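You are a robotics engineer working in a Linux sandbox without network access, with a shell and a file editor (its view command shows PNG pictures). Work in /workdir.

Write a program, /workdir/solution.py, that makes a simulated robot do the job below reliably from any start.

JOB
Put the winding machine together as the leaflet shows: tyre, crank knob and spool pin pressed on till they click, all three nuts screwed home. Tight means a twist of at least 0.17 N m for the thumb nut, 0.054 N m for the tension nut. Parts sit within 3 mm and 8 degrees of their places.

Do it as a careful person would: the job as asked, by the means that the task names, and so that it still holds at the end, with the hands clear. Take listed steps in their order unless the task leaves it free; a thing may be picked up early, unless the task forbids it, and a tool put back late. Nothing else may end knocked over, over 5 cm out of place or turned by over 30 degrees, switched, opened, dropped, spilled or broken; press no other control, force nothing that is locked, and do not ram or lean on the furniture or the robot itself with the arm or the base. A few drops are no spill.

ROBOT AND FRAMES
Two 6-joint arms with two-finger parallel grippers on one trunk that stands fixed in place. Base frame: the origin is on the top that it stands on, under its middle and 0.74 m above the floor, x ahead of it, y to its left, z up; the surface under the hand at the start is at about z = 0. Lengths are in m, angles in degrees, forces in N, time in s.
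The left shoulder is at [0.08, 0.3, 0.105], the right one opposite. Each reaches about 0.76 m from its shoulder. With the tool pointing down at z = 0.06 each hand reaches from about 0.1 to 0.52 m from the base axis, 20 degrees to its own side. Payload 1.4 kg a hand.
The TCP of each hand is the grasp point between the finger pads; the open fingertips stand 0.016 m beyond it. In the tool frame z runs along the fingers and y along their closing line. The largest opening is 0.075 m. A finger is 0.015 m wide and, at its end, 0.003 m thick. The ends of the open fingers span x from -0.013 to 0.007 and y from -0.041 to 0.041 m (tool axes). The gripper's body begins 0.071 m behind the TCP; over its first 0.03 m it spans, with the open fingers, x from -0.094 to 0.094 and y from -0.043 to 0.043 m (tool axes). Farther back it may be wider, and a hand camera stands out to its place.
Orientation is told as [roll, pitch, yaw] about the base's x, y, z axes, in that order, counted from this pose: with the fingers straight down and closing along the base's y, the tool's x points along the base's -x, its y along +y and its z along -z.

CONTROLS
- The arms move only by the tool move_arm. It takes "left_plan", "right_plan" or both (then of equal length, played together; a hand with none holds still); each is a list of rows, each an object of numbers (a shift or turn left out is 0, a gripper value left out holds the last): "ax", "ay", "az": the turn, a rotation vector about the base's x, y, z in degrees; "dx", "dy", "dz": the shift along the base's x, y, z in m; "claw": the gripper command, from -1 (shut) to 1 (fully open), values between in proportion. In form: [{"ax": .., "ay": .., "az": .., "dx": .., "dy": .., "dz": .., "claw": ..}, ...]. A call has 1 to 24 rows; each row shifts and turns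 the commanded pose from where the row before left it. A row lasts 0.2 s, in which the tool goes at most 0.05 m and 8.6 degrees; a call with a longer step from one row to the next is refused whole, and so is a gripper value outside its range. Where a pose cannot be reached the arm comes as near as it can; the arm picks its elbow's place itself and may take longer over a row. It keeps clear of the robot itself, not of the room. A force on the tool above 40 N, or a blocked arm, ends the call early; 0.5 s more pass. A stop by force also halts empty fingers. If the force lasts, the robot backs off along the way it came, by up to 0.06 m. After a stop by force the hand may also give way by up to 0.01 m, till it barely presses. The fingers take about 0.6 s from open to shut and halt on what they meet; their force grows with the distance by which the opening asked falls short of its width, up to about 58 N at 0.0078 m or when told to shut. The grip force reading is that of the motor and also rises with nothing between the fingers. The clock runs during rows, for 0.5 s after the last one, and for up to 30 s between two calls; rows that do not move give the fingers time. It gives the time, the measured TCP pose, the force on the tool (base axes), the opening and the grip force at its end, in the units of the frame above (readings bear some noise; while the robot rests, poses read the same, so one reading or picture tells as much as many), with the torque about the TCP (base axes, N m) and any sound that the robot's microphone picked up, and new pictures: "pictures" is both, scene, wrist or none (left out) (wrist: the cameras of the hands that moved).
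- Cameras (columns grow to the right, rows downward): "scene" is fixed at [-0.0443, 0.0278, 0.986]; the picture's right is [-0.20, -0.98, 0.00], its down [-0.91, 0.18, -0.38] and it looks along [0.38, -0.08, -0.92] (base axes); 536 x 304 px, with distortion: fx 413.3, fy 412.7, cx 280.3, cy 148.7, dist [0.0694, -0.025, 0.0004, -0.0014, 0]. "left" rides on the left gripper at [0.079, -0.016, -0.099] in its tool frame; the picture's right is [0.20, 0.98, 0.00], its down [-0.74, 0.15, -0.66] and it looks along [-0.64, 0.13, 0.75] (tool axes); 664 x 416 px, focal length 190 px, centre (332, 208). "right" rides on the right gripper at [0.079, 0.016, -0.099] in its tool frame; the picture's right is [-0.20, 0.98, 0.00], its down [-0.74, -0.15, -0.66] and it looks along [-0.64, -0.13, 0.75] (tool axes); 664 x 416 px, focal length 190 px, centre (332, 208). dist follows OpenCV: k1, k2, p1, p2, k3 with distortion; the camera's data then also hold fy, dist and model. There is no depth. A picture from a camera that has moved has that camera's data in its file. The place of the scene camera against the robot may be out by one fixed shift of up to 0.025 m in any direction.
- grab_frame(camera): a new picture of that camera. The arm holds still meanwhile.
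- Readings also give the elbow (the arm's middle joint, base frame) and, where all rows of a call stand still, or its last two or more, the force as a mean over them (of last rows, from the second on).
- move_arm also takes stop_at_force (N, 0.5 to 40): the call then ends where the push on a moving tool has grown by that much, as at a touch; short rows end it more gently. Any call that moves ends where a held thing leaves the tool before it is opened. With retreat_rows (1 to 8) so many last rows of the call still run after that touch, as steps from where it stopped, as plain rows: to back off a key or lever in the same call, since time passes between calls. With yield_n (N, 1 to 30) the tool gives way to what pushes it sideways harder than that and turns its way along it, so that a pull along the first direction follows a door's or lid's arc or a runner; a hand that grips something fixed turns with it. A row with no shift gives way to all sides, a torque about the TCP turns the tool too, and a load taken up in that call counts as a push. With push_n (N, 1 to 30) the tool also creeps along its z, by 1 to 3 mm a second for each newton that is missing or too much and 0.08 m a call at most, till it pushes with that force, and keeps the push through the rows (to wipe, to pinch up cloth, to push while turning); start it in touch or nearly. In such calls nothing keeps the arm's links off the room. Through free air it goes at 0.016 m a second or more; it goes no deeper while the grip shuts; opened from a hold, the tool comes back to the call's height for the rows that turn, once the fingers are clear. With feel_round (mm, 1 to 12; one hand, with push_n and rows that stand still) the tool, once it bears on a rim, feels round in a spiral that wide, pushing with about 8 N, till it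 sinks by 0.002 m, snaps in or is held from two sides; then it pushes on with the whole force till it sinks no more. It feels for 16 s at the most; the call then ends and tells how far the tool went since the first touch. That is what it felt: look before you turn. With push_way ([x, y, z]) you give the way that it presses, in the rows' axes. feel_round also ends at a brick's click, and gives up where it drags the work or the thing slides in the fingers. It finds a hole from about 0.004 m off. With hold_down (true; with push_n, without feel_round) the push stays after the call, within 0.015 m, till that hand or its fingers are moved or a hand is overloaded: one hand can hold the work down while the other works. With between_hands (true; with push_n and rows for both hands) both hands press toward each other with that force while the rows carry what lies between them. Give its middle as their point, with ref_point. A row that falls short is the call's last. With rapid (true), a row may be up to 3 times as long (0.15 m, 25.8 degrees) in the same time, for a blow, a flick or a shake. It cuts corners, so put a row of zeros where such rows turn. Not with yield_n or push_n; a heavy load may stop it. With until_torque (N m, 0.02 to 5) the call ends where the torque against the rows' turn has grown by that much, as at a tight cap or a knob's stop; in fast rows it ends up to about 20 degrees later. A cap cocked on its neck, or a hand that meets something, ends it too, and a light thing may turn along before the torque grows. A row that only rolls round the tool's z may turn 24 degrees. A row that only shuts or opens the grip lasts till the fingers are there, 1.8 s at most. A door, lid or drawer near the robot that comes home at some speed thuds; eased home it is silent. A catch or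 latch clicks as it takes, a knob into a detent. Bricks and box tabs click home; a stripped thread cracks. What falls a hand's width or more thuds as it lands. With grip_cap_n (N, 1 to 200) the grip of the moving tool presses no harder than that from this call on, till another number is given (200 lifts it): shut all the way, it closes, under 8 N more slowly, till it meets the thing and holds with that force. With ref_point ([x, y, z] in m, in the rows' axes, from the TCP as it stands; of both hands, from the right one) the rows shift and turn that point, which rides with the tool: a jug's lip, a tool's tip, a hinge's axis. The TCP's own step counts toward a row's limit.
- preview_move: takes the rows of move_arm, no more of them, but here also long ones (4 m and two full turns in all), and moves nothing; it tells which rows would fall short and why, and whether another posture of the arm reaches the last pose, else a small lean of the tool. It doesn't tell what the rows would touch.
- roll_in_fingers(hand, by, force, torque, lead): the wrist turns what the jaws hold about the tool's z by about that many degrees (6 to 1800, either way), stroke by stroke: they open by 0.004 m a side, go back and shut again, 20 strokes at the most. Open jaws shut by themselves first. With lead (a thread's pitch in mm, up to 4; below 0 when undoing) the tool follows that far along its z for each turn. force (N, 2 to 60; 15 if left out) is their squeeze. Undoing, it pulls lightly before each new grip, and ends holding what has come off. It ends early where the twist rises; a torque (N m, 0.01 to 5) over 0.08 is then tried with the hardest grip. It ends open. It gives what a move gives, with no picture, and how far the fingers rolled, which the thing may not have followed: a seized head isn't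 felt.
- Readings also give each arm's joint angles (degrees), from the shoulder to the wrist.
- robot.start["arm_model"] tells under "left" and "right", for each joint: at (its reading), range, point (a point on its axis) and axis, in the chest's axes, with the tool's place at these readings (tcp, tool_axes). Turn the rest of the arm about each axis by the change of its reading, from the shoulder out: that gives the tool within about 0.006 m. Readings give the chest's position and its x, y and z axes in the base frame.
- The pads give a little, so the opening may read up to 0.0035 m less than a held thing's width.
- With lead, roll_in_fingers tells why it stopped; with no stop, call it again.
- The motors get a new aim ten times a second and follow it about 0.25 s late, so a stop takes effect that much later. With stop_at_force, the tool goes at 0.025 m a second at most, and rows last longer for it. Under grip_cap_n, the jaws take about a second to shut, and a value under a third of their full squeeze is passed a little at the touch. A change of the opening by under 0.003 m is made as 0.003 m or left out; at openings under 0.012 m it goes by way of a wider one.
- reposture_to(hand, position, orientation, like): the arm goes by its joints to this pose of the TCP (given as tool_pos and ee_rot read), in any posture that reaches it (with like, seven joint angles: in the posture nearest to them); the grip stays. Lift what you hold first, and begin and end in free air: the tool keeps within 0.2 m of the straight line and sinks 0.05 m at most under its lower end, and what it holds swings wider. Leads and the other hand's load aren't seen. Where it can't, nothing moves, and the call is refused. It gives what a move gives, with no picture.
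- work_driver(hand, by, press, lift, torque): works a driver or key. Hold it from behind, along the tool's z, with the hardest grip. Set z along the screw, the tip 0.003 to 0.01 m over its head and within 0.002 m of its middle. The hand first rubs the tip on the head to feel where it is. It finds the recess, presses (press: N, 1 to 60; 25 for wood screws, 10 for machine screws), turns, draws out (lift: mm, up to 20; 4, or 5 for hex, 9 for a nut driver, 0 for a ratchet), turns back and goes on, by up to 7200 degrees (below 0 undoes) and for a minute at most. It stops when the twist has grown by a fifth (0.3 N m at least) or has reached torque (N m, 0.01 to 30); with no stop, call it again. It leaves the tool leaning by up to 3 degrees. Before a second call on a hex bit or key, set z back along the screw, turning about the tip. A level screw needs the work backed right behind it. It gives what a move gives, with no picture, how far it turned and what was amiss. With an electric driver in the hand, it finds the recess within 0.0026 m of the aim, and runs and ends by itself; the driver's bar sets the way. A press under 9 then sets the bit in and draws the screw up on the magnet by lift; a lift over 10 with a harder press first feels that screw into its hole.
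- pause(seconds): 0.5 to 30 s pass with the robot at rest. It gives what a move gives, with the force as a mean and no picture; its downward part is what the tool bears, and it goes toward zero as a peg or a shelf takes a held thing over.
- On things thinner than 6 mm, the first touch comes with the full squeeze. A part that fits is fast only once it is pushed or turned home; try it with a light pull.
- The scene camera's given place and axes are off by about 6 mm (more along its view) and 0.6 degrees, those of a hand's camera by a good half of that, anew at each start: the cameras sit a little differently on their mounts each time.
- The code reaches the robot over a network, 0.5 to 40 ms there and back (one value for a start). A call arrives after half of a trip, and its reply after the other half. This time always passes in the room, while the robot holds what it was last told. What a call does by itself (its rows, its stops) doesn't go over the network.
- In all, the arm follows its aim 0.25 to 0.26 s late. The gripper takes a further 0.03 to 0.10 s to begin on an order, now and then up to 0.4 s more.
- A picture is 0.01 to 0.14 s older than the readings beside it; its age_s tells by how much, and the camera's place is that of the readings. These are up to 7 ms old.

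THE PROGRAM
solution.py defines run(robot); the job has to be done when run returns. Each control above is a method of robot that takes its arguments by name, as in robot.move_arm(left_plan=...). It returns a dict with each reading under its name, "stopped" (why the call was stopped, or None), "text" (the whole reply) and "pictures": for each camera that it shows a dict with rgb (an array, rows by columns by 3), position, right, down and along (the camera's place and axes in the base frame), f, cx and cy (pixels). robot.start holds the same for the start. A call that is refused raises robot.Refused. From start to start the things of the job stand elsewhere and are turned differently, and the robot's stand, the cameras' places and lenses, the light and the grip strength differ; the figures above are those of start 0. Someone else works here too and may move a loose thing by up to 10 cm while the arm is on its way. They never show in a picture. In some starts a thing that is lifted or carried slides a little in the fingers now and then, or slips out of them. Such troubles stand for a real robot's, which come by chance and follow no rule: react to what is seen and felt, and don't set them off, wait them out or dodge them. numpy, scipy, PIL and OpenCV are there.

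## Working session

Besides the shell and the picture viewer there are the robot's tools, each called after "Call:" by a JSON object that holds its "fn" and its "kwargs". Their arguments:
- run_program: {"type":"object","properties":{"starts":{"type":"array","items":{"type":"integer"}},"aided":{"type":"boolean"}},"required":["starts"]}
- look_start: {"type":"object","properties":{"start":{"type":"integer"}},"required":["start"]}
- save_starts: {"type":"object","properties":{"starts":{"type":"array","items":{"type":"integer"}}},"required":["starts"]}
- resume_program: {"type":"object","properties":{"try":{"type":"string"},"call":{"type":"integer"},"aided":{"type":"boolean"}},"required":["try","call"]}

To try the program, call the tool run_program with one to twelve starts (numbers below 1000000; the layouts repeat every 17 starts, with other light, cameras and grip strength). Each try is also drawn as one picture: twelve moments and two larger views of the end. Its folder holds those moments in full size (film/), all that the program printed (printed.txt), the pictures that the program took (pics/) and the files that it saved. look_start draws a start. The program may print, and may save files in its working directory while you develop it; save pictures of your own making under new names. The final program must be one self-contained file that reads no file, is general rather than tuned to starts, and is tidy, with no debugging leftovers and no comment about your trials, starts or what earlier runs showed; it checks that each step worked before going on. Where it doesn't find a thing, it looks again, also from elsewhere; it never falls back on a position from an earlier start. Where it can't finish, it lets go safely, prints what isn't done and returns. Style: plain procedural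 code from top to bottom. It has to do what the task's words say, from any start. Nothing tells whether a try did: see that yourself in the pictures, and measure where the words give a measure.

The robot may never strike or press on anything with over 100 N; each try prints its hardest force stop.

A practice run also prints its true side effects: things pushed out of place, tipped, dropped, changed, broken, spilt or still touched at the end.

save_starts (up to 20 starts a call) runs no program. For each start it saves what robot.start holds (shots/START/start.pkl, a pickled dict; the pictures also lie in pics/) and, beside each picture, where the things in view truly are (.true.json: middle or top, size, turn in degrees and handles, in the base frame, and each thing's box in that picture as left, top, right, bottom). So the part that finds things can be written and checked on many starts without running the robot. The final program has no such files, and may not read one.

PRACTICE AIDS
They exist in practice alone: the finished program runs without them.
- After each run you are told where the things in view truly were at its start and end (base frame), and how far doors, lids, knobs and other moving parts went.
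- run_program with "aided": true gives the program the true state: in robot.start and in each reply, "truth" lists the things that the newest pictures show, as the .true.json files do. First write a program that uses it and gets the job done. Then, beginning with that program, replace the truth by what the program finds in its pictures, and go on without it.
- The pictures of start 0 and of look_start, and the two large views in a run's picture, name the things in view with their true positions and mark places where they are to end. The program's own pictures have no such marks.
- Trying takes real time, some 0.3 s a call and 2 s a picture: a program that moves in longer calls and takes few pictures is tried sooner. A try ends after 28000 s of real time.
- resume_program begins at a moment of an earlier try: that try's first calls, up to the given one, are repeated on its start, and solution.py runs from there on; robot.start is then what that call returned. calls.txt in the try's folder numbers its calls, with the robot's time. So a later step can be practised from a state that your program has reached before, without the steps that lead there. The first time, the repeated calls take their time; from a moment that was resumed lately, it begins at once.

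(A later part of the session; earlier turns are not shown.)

```bash
cd /workdir; wc -l src/*.py dev/*.py
```

```text
   161 src/p1_geo.py
    77 src/p2_shapes.py
   149 src/p3_see.py
   188 src/p4_arm.py
   140 src/p5_move.py
    96 src/p6_base.py
   215 src/p7_find.py
   181 src/p8_plan.py
   303 src/p9_handle.py
   223 src/pa_job.py
     3 dev/build.py
  1751 dev/core.py
    20 dev/data.py
    52 dev/exp.py
    54 dev/fitshape.py
   212 dev/geo.py
    96 dev/harness.py
    33 dev/kin.py
    49 dev/lib.py
    44 dev/meas.py
    11 dev/mont.py
    24 dev/partmodels.py
    42 dev/plate0.py
     9 dev/shapes.py
    28 dev/tmp_sv.py
    27 dev/viz.py
  4188 total
```

```bash
cd /workdir; cat src/p9_handle.py src/pa_job.py
```

```text
NUDGES = [(0, 0), (0, 0), (1.2, 0), (-1.2, 0), (0, 1.2), (0, -1.2), (2.5, 0), (-2.5, 0)]


def go(arm, T, **options):
    """Goes to a pose, on the way above all that stands on the table."""
    hang = 0
    for tool in (tool_now(arm), T):
        load = [(BODIES[thing['name']], tool @ thing['held']) for thing in [arm['load']] if thing]
        hang = max(hang, tool[2, 3] - outline_points([(HAND, tool)] + finger_frames(tool, 0.04) + load)[:, 2].min())
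    return travel(arm, T, outline_points(solids())[:, 2].max() + 12 * MM + hang, **options)


def use(arm):
    """Takes the other arm out of this one's way."""
    for other in cell['arms'].values():
        if other is not arm and np.linalg.norm(tool_now(other)[:3, 3] - parking(other)[:3, 3]) > 0.02:
            go(other, parking(other))


def parking(arm):
    return pointing(polar(arm, 20, 0.22, 0.16), 20 * arm['side'])


def two_views(arm, place):
    """Shots of a place from two sides."""
    radius, bearing = radius_from(arm, place), bearing_from(arm, place)
    points = outline_points(solids())
    spot = polar(arm, arm['side'] * bearing, np.clip(radius, 0.18, 0.4), 0)
    spot[2] = max(55 * MM, points[np.linalg.norm((points - spot)[:, :2], axis=1) < 0.075, 2].max(initial=0) + 12 * MM) + TIP * MM
    first = np.sign(arm['q'][5] + 1e-9) * (45 if radius > 0.16 else 70)
    go(arm, pointing(spot, bearing + first), width=0.06)
    shots = [look(arm)]
    glide(arm, [pointing(spot, bearing - first)])
    return shots + [look(arm)]


def unclaimed(option, thing):
    return all(np.linalg.norm((option['place'] - place_of(other['name'], other['pose']))[:2]) > 10 * MM for other in placed(thing))


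def refresh(shots, thing):
    """Refits the tray and the loose things next to a thing."""
    place = place_of(thing['name'], thing['pose'])
    for k, (body, T) in enumerate(cell['trays']):
        if by_rim((body, T), place):
            views = [(shot, body, np.eye(4), shot['hand']) for shot in shots]
            T, merit = search([(shot, *view[1:]) for shot, view in zip(softened(shots), views)], [T], grid(8, 8, 0, 1))
            cell['trays'][k] = body, settle(views, T, spread_of((1.5, 1.5, 0), (0, 0, 0.5)), (1.5, 1))[0]
    for other in placed(thing):
        if not other['fitted'] and np.linalg.norm(place_of(other['name'], other['pose']) - place) < 0.06:
            views = [(shot, BODIES[other['name']], np.eye(4), shot['hand']) for shot in softened(shots)]
            T, merit = search(views, [other['pose']], grid(8, 8, 0, 1))
            other['pose'] = T if merit > 0.15 else other['pose']


def close_look(arm, thing, rough):
    """Looks for a thing round a rough pose and notes where it lies. Gives the shots, and whether it was there."""
    name = thing['name']
    place = place_of(name, rough)
    shots = two_views(arm, place)
    views = [(shot, BODIES[name], np.eye(4), shot['hand']) for shot in softened(shots)]
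    merit, T = examine(shots, name, search(views, [rough], grid(12, 12, 2, 2))[0])
    options = [dict(merit=merit, pose=T, place=place_of(name, T))]
    if merit < 0.6 or tilt_of(T) > 1:
        options += sightings_of(shots, tiles_round(shots, place, (0, 0)), name, tilts_for(thing), 2)
    options = sorted((option for option in options if unclaimed(option, thing)), key=lambda option: -option['merit'])
    print('LOOK', name, [(round(o['merit'], 2), (o['place'] * 1e3).round(1), round(tilt_of(o['pose']))) for o in options[:3]], check(name))  #D
    if not options or options[0]['merit'] < 0.3:
        return shots, False
    thing['pose'] = options[0]['pose']
    refresh(shots, thing)
    return shots, True


def tilts_for(thing):
    return FALLEN_TILTS if thing['missed'] else USUAL_TILTS.get(thing['name'])


def nearest_arm(place):
    return min(cell['arms'].values(), key=lambda arm: radius_from(arm, place))


def locate(thing):
    """Finds a thing where it was last seen, else round there, else anywhere. Gives the arm and its shots, or None."""
    name, arms = thing['name'], sorted(cell['arms'].values(), key=lambda arm: arm is not thing['arm'])
    shots, last = [], thing['pose']
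    for stage in range(4):
        if stage == 0:
            roughs = [last] if last is not None else []
        else:
            thing.update(pose=None, missed=True)
            if stage > 1:
                use(arms[stage - 2])
                shots = survey(arms[stage - 2])
            middle, reach = (place_of(name, last), (120, 120)) if stage == 1 and shots else (np.r_[0.28, 0.22 * arms[stage % 2]['side'], 0], (240, 300))
            tilts = USUAL_TILTS.get(name) if stage == 1 and not thing['fell'] else FALLEN_TILTS
            options = sightings_of(shots, tiles_round(shots, middle, reach), name, tilts, 8) if shots else []
            print('SEEK', stage, name, [(round(o['merit'], 2), (o['place'] * 1e3).round(), unclaimed(o, thing)) for o in options[:5]])  #D
            roughs = []
            for option in options:
                fresh = all(np.linalg.norm(option['place'] - place_of(name, rough)) > 25 * MM for rough in roughs)
                roughs += [option['pose']] * int(fresh and option['merit'] > 0.15 and unclaimed(option, thing))
        for rough in roughs[:2]:
            place = place_of(name, rough)
            arm = thing['arm'] if radius_from(thing['arm'], place) < 0.45 else nearest_arm(place)
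            use(arm)
            shots, there = close_look(arm, thing, rough)
            if there:
                return arm, shots
    return None


def watch_load(arm, shot, shift):
    """Refits how the load sits in the fingers, given how far (mm) it may have shifted; False if it is gone."""
    thing, axes = arm['load'], shot['tool'][:3, :3]
    T, turned = shot['tool'] @ thing['held'], np.kron(np.eye(2), axes)
    views = [(shot, BODIES[thing['name']], np.eye(4), shot['hand'])]
    guess, merit = search(views, [T], np.vstack([grid(4, 0.5, 0, 0.5), grid(0, 0.5, 6, 0.5)] if shift[2] > shift[0] else [grid(4, 1, 0, 0.5)]) @ axes.T)
    spread = turned @ spread_of(shift, (0.7, 2, 2 if thing['name'] in KEYED else 0.01)) @ turned.T
    T, _, found = settle(views, T, spread, (1.5, 1, 1, 1), guess)
    thing['held'] = inv(shot['tool']) @ T
    print('  HELD merit %.2f found %.2f' % (merit, found), thing['held'][:3, 3] * 1e3, 'axis', np.degrees(thing['held'][:2, 2]))  #D
    return holding(arm)


def holding(arm):
    """Whether the fingers still hold their load; if not, it is to be looked for below them."""
    thing = arm['load']
    if abs(arm['width'] - thing['width']) > 2.5 * MM + 0.1 * thing['width']:
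        print('LOST', thing['name'], arm['width'], check(thing['name']))  #D
        tool = tool_now(arm)
        thing.update(pose=frame(tool[:3, 3] * [1, 1, 0]), missed=True, fell=True)
        arm['load'] = None
    return arm['load'] is not None


def pick(arm, thing, way, shots):
    """Takes a thing in the planned way and lifts it; False if that fails."""
    name, (width, _, _, squeeze) = thing['name'], GRIPS[way['grip']]
    body, grip = BODIES[name], inv(way['pose']) @ way['tool']
    tips = finger_points(way['tool'], way['opening'])[:, 2].min()
    hover = np.clip((outline_points([(body, way['pose'])])[:, 2].max() - tips) / MM + 10, 20, 45)
    go(arm, raised(way['tool'], hover), width=max(way['opening'] + 10 * MM, 0.045))
    shots = shots + [look(arm)]
    views = [(shot, body, np.eye(4), shot['hand']) for shot in shots]
    loose = 0.01 if tilt_of(way['pose']) < 1 else 3
    pose = settle(views, way['pose'], spread_of(1.5, (loose, loose, 3 if name in KEYED else loose)), (2, 1.5, 1), wobble=spread_of(0.4, 0.15))[0]
    pose = settle(views[-1:], pose, spread_of((1.5, 1.5, 0.2), 0.01), (1.5, 1))[0]
    merit = likeness(shots[-1:], name, pose)
    print('PICK', name, 'merit %.2f' % merit, (pose - way['pose'])[:3, 3] * 1e3, {k: round(float(v) * (1e3 if k in ('rise', 'opening') else 1), 1) for k, v in way.items() if k not in ('tool', 'pose', 'grip', 'point')}, 'yaw', round(yaw_of(way['tool'] @ frame(R=DOWN))))  #D
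    if merit < 0.15:
        return False
    tool = pose @ grip
    glide(arm, [raised(tool, hover - 6)], width=way['opening'])
    glide(arm, [raised(tool, 4)], 0.012)
    arrive(arm, tool, tries=3)
    miss = twist_between(tool, tool_now(arm))[:3] / MM
    print('  miss', miss)  #D
    if np.linalg.norm(miss) < 4:
        set_jaws(arm, 0, grip_cap_n=squeeze)
    if abs(arm['width'] - width * MM) > 2 * MM + 0.06 * width * MM:
        set_jaws(arm, way['opening'])
        glide(arm, [raised(tool_now(arm), 25)], 0.015)
        return False
    held = inv(tool_now(arm)) @ pose
    held[1, 3] -= carry(held, way['point'])[1]
    if name in ON_STANDS and outline_points([(body, pose)])[:, 2].min() > 9.5 * MM:
        cell['stands'].append((body, raised(pose, -6 * (name == 'bar'))))
    thing.update(pose=None, held=held, width=arm['width'])
    arm['load'] = thing
    glide(arm, [raised(tool_now(arm), 22)], 0.012)
    return watch_load(arm, look(arm), (2, 0.5, 0.5))


def let_go(arm, gap=10, lift=30):
    """Opens the fingers and lifts them off the load."""
    thing = arm['load']
    thing['pose'], arm['load'] = tool_now(arm) @ thing['held'], None
    set_jaws(arm, arm['width'] + gap * MM)
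    if lift:
        glide(arm, [raised(tool_now(arm), lift)], 0.015)


def set_down(arm):
    """Sets the load down on a free spot."""
    thing = arm['load']
    pose, tool = plan_rest(arm, thing) or (None, None)
    print('REST', None if pose is None else (pose[:3, 3] * 1e3, tilt_of(pose), tool[2, :3]))  #D
    if pose is not None:
        go(arm, raised(tool, 20))
        if not holding(arm):
            return
        glide(arm, [raised(tool, 5)], 0.012)
    push(arm, 3, still(7 if pose is not None else 24))
    glide(arm, [raised(tool_now(arm), 2)])
    let_go(arm, 14, 35)
    thing['missed'] = False if pose is not None else thing['missed']


def fetch(thing, seat):
    """Gets a thing upright into a hand, standing it up or turning it first if need be. Gives the arm, or None."""
    for _ in range(6):
        arm, shots = locate(thing) or (None, None)
        if arm is None:
            return None
        way = plan_grasp(arm, thing, seat)
        if way is None:
            print('NO WAY', thing['name'])  #D
            other = next(other for other in cell['arms'].values() if other is not arm)
            thing['arm'] = other if plan_grasp(other, thing, seat) else arm
        elif pick(arm, thing, way, shots):
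            if way['direct'] and abs(thing['held'][0, 2]) < 0.12:
                return arm
            set_down(arm)
    return None


def move_base(T):
    """Notes that the base, with all that is on it, now stands at T."""
    T = frame(T[:3, 3] * [1, 1, 0], turn(Z, yaw_of(T)))
    for thing in placed():
        if thing['fitted']:
            thing['pose'] = T @ inv(cell['places'][-1]) @ thing['pose']
    cell['places'].append(T)


def base_in(shot, screens=()):
    """The base's pose as a shot shows it."""
    base = cell['places'][-1]
    fitted = [(BODIES[thing['name']], thing['pose']) for thing in placed() if thing['fitted']]
    views = [(shot, BASE, np.eye(4), shot['hand'] + list(screens) + fitted)]
    spread = spread_of((3, 3, 1.5), (0.4, 0.4, 1))
    pose, _, found = settle(views, base, spread, guess=search(views, [base], grid(5, 5, 0, 1))[0])
    if found < 0.4:
        top = shape(loft((DECK - 0.1, DECK_OUTLINE), (DECK, DECK_OUTLINE), step=4))
        spread = spread_of((10, 10, 1.5), (0.4, 0.4, 5))
        rough = settle([(green_only(shot), top, *views[0][2:])], base, spread, (20, 14, 10, 6, 3, 2))[0]
        pose, _, found = max((pose, None, found), settle(views, base, spread, guess=rough), key=lambda fit: fit[2])
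    print('  base found %.2f' % found, twist_between(base, pose) * [1e3, 1e3, 1e3, 57, 57, 57])  #D
    if found < 0.3:
        return base
    if np.linalg.norm(twist_between(base, pose) * [1, 1, 0, 0, 0, 0.1]) > 3 * MM:
        move_base(pose)
    return pose


def height_over(arm, seat):
    """How far (mm) the load's foot is above a seat."""
    return ((tool_now(arm) @ arm['load']['held'])[2, 3] - seat[2, 3]) / MM


def lower_on(arm, on_base, entry, depth):
    """Brings the load over its seat on the base and down, past the top of its post (mm), to a depth (mm) below that top.

    Gives the seat as last seen, or None."""
    thing = arm['load']
    name, seat = thing['name'], cell['places'][-1] @ on_base
    lift = entry - on_base[2, 3] / MM + 3
    yaw = 0 if name in KEYED else plan_yaw(arm, thing, seat, lift)
    if yaw is None:
        return None

    def aim():
        return seat @ inv(thing['held']) if name in KEYED else tool_for(seat, thing['held'], yaw)

    go(arm, raised(aim(), lift + 8))
    for attempt, nudge in enumerate(NUDGES):
        if not holding(arm):
            return None
        arrive(arm, raised(aim(), lift + 1), 2.5 * MM, 2)
        shot = look(arm)
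        if not watch_load(arm, shot, (1.5, 0.4, 0.7) if attempt else (0.7, 0.4, 1.5)) or abs(thing['held'][0, 2]) > 0.15:
            return None
        seen = base_in(shot, [(BODIES[name], shot['tool'] @ thing['held'])]) @ on_base
        seat = frame(seen[:3, 3], turn(Z, yaw_of(seen)))
        goal = aim() @ frame(np.r_[nudge, 0] * MM)
        arrive(arm, raised(goal, lift), 0.8 * MM, 5)
        print('TRY', name, nudge, 'start', twist_between(raised(goal, lift), tool_now(arm)) * [1e3, 1e3, 1e3, 57, 57, 57])  #D
        push(arm, 5, still(min(lift, depth + 9) / 2.2 + 3))
        if holding(arm) and lift - 3 - depth < height_over(arm, seat) < lift - 8:
            wiggle = [dict(dx=x * MM, dy=y * MM) for x, y in ((2, 0), (-2, 2), (-2, -2), (2, -2), (2, 2), (-2, 2), (-2, -2), (2, -2), (0, 2))]
            print('  wiggle at', height_over(arm, seat))  #D
            push(arm, 6, wiggle + still(3))
        if not holding(arm):
            return None
        print('  pushed to %.1f (want < %.1f)' % (height_over(arm, seat), lift - 3 - depth), twist_between(goal, tool_now(arm)) * [1e3, 1e3, 1e3, 57, 57, 57])  #D
        if height_over(arm, seat) < lift - 3 - depth:
            return seat
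        glide(arm, [raised(tool_now(arm), lift + 7 - height_over(arm, seat))], 0.012)
    return None


def height_seen(arm, thing, on_base):
    """Looks how far (mm) above its seat a thing sits on the base, and notes its pose; None if it isn't there."""
    shot, body = look(arm), BODIES[thing['name']]
    thing['pose'] = None
    seat = base_in(shot, [(body, cell['places'][-1] @ on_base)]) @ on_base
    screens = [(BODIES[other['name']], other['pose']) for other in placed() if other['fitted']]
    views = [(shot, body, np.eye(4), shot['hand'] + screens)]
    T, merit = search(views, [seat], grid(0.4, 0.4, 9, 0.4) + 6 * MM * Z)
    thing['pose'] = cell['places'][-1] @ on_base @ inv(seat) @ T
    print('SEEN', thing['name'], 'merit %.2f' % merit, (T - seat)[:3, 3] * 1e3, check(thing['name'], True))  #D
    return (T - seat)[2, 3] / MM if merit > 0.15 else None
PARTS = {'left': ['spindle', 'tyre', 'disc', 'disc', 'tension nut', 'knob', 'spool pin', 'bobbin', 'spool'],
         'right': ['wheel', 'spacer', 'spacer', 'bar', 'thumb nut', 'thumb nut', 'crank']}
KNOB_POST = POSTS['wheel'][0] + CRANK_THROW, POSTS['wheel'][1]
BAR_MIDDLE = np.mean([POSTS['first'], POSTS['second']], 0)
# In the leaflet's order: the part, its place on the base, the heights (mm) of its seat and of the top of its post,
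# and how far below that top it has to get before it is let go, pressed or turned.
STEPS = [('spindle', POSTS['spindle'], 14, 29.2, 12), ('tyre', POSTS['spindle'], 16, 60, 27), ('wheel', POSTS['wheel'], 14, 29.2, 12),
         ('spacer', POSTS['first'], 13, 53, 36), ('spacer', POSTS['second'], 13, 53, 36), ('bar', BAR_MIDDLE, 33, 60, 24),
         ('thumb nut', POSTS['first'], 41, 53, 0), ('thumb nut', POSTS['second'], 41, 53, 0),
         ('disc', POSTS['tension'], 21, 44.6, 20), ('disc', POSTS['tension'], 27, 44.6, 14), ('tension nut', POSTS['tension'], 33, 44.6, 0),
         ('crank', POSTS['wheel'], 50, 60, 7), ('knob', KNOB_POST, 59, 69, 4), ('spool pin', POSTS['stub'], 13, 21.2, 4),
         ('bobbin', POSTS['spindle'], 46, 60, 11), ('spool', POSTS['stub'], 25, 70, 40)]
TWISTS = {'thumb nut': 0.26, 'tension nut': 0.09}


def reach_to_spare(T):
    """By how much (m) the arms outreach the worst of the seats, with the base at T."""
    spare = []
    for name, post, _, entry, _ in STEPS:
        place = carry(T, np.r_[post, 0] * MM)
        height = entry + 5 + GRIPS[name][1] - GRIPS[name][2] + TIP
        arm = cell['arms']['left' if name in PARTS['left'] else 'right']
        spare += [np.interp(height, (30, 80, 100, 120), (0.46, 0.43, 0.4, 0.37)) - radius_from(arm, place), np.linalg.norm(place) - 0.14]
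    return min(spare)


def plan_base():
    """The nearest pose to which the base can slide freely and where the arms reach all its posts."""
    base = cell['places'][-1]
    points = outline_points(solids()[1:])[::2]
    moves = [np.r_[shift, 0, 0, np.radians(yaw)] for shift in grid(200, 120, 0, 10) if shift[0] <= 0 for yaw in range(-90, 91, 15)]
    worth = [8 * min(reach_to_spare(nudged(base, move)), 0.02) - np.linalg.norm(move * [0.5, 1, 0, 0, 0, 0.06]) for move in moves]
    for k in np.argsort(worth)[::-1]:
        gaps = [(abs(carry(inv(nudged(base, share * moves[k])), points)[:, :2]) - np.array(DECK_OUTLINE[2]) * MM).max(1).min()
                for share in np.linspace(0, 1, 7)]
        if min(gaps) >= min(gaps[0] - MM, 12 * MM):
            print('BASE PLAN', moves[k] * [1e3, 1e3, 1e3, 57, 57, 57], 'spare', reach_to_spare(base), reach_to_spare(nudged(base, moves[k])), min(gaps))  #D
            return nudged(base, moves[k])
    return base


def slide_base(goal):
    """Takes the base by its two short pins and slides it to a pose."""
    base = cell['places'][-1]
    grips = [pointing(np.r_[np.mean([POSTS['spindle'], POSTS['wheel']], 0), DECK + 3 + TIP] * MM, yaw) for yaw in (90, -90)]
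    ways = [(arm, grip) for arm in cell['arms'].values() for grip in grips if reachable(arm, base @ grip) and reachable(arm, goal @ grip)]
    if not ways:
        return
    arm, grip = min(ways, key=lambda way: radius_from(way[0], base[:3, 3]) + 0.03 * abs(posture(way[0], goal @ way[1])[0][5]))
    use(arm)
    go(arm, raised(base @ grip, 25), width=0.072)
    seen = base_in(look(arm))
    glide(arm, [raised(seen @ grip, 4)], 0.012)
    arrive(arm, seen @ grip)
    set_jaws(arm, 0, grip_cap_n=200)
    held = inv(tool_now(arm)) @ seen
    if abs(arm['width'] - 57 * MM) < 3 * MM:
        for share in (0.34, 0.5, 1, 1):
            here = tool_now(arm) @ held
            left = twist_between(here, goal) * [1, 1, 0, 0, 0, 1]
            if np.linalg.norm(left[:3]) > 4 * MM:
                glide(arm, [nudged(frame(here[:3, 3] * [1, 1, 0], turn(Z, yaw_of(here))), share * left) @ inv(held)], 0.008)
        send(arm, still(12), yield_n=2)
        move_base(tool_now(arm) @ held)
    set_jaws(arm, 0.075)
    glide(arm, [raised(tool_now(arm), 45)], 0.02)
    move_base(base_in(look(arm)))
    print('SLID', twist_between(goal, cell['places'][-1]) * [1e3, 1e3, 1e3, 57, 57, 57], reach_to_spare(cell['places'][-1]))  #D
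    calibrate()


def clicked(reply):
    return 'click' in reply['text'].lower()


def press_home(arm, seat):
    """Presses the load down, harder and harder, till it clicks or sits on its seat."""
    for force in (14, 22, 30):
        reply = push(arm, force, still(10))
        print('  PRESS', force, height_over(arm, seat), clicked(reply), check(arm['load']['name'], True))  #D
        if clicked(reply):
            break
    glide(arm, [raised(tool_now(arm), 2)])
    return clicked(reply)


def press_tyre(arm, seat):
    """Lets the tyre go on the spindle's shoulder, and presses it down with both fingertips."""
    yaw = yaw_of(tool_now(arm) @ frame(R=DOWN))
    top = height_over(arm, seat) + 10
    let_go(arm, 8, 0)
    above = pointing(seat[:3, 3] + (top + 4 + TIP) * MM * Z, yaw)
    glide(arm, [raised(above, 2)])
    set_jaws(arm, 17.5 * MM)
    arrive(arm, above)
    for force in (14, 22, 30):
        reply = push(arm, force, still(12))
        print('  PRESS', force, (tool_now(arm)[2, 3] - seat[2, 3]) / MM - TIP, clicked(reply), check('tyre', True))  #D
        if clicked(reply):
            break
    glide(arm, [raised(tool_now(arm), 8)], 0.008)
    set_jaws(arm, 0.035)
    return clicked(reply)


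def screw_home(arm, seat):
    """Turns a nut down its thread till it is tight."""
    thing = arm['load']
    for _ in range(4):
        reply = take_readings(cell['robot'].roll_in_fingers(hand=arm['hand'], by=1500, force=20, torque=TWISTS[thing['name']], lead=1.5))
        print('  SCREW', height_over(arm, seat), reply['text'][:400], check(thing['name'], True))  #D
        if 'twist' in reply['text']:
            break
    let_go(arm, 6, 0)
    return True


def square_yaw(thing):
    """How the wheel's square stands on the base, in degrees."""
    wheel = next(other for other in placed() if other['name'] == 'wheel')
    use(thing['arm'])
    shots = two_views(thing['arm'], wheel['pose'][:3, 3])
    square = shape(loft((35.6, box(-4.5, 4.5, -4.5, 4.5)), (44.5, box(-4.5, 4.5, -4.5, 4.5)), (46, box(-3.5, 3.5, -3.5, 3.5)), step=0.8))
    yaws, merits = np.arange(-45, 45, 3), 0
    for shot in shots:
        axis = base_in(shot) @ inv(cell['places'][-1]) @ frame(wheel['pose'][:3, 3], cell['places'][-1][:3, :3])
        merits += np.array([search([(shot, square, np.eye(4), shot['hand'])], [axis @ frame(R=turn(Z, yaw))], grid(1.2, 1.2, 0.4, 0.4))[1] for yaw in yaws])
    print('SQUARE', yaws[merits.argmax()], (merits * 100).round(), check('wheel', True))  #D
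    return yaws[merits.argmax()]


def install(thing, post, height, entry, depth):
    """Fetches a thing and fits it to the base; True once it is seen to sit there."""
    name = thing['name']
    on_base = frame(np.r_[post, height] * MM)
    if name == 'knob':
        crank = next(other for other in placed() if other['name'] == 'crank')
        on_base[:2, 3] = carry(inv(cell['places'][-1]) @ crank['pose'], X * CRANK_THROW * MM)[:2]
    for _ in range(4):
        onto = on_base @ frame(R=turn(Z, square_yaw(thing) if name == 'crank' else 0))
        arm = fetch(thing, cell['places'][-1] @ onto)
        if arm is None:
            return False
        seat = lower_on(arm, onto, entry, depth)
        if seat is None:
            if arm['load']:
                set_down(arm)
            continue
        if name == 'crank':
            glide(arm, [nudged(tool_now(arm), np.r_[0, 0, 0, 0, 0, -np.radians(yaw_of(onto))], seat[:3, 3])])
        if name == 'tyre':
            fast = press_tyre(arm, seat)
        elif name in TWISTS:
            fast = screw_home(arm, seat)
        else:
            fast = press_home(arm, seat) if name in ('knob', 'spool pin') else True
            let_go(arm, 8, 0)
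        glide(arm, [raised(tool_now(arm), 22)], 0.012)
        above = height_seen(arm, thing, on_base)
        if above is not None:
            thing['fitted'] = True
            return fast and above < 2.5
    return False


def new_thing(name, arm, pose):
    return dict(name=name, arm=arm, pose=pose, fitted=False, missed=False, fell=False)


def take_stock(arm):
    """Finds the tray and the parts on an arm's side."""
    use(arm)
    shots, names = survey(arm), list(PARTS[arm['hand']])
    tray = find_tray(shots, arm['side'])
    cell['trays'] += [tray] if tray else []
    middle = np.r_[0.3, tray[1][1, 3] if tray else 0.25 * arm['side'], 0]
    for option in identify(shots, tiles_round(shots, middle, (240, 180)), names):
        cell['things'].append(new_thing(option['name'], arm, option['pose']))
        names.remove(option['name'])
        print('STOCK', option['name'], round(option['merit'], 2), option['place'] * 1e3, round(tilt_of(option['pose'])), check(option['name']))  #D
    cell['things'] += [new_thing(name, arm, None) for name in names]


def get_ready(robot):
    """Learns the arms, finds the base and the parts, and slides the base to where both arms reach it."""
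    cell.update(robot=robot, places=[], trays=[], stands=[], things=[], arms={hand: new_arm(robot.start, hand) for hand in PARTS})
    take_readings(robot.start)
    arms = list(cell['arms'].values())
    for arm in arms:
        measure_mount(arm, shot_from(arm, robot.start['pictures'][arm['hand']]))
    for arm in arms:
        found = find_base(arm)
        travel(arm, parking(arm))
        if found:
            break
    if not found:
        return False
    for arm in arms:
        use(arm)
        learn_arm(arm, CALIBRATION_STATIONS)
    for arm in arms[::-1]:
        take_stock(arm)
    return True


def settle_base():
    for _ in range(2):
        goal = plan_base()
        if reach_to_spare(goal) > reach_to_spare(cell['places'][-1]) + 8 * MM:
            slide_base(goal)
            for arm in cell['arms'].values():
                use(arm)
                learn_arm(arm, CALIBRATION_STATIONS[:6])
        if reach_to_spare(cell['places'][-1]) > 5 * MM:
            break


def assemble(steps):
    for done, (name, *seat) in enumerate(steps):
        loose = [thing for thing in cell['things'] if thing['name'] == name and not thing['fitted']]
        if not install(min(loose, key=lambda thing: thing['pose'] is None), *seat):
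            return [step[0] for step in steps[done:]]
    return []
```

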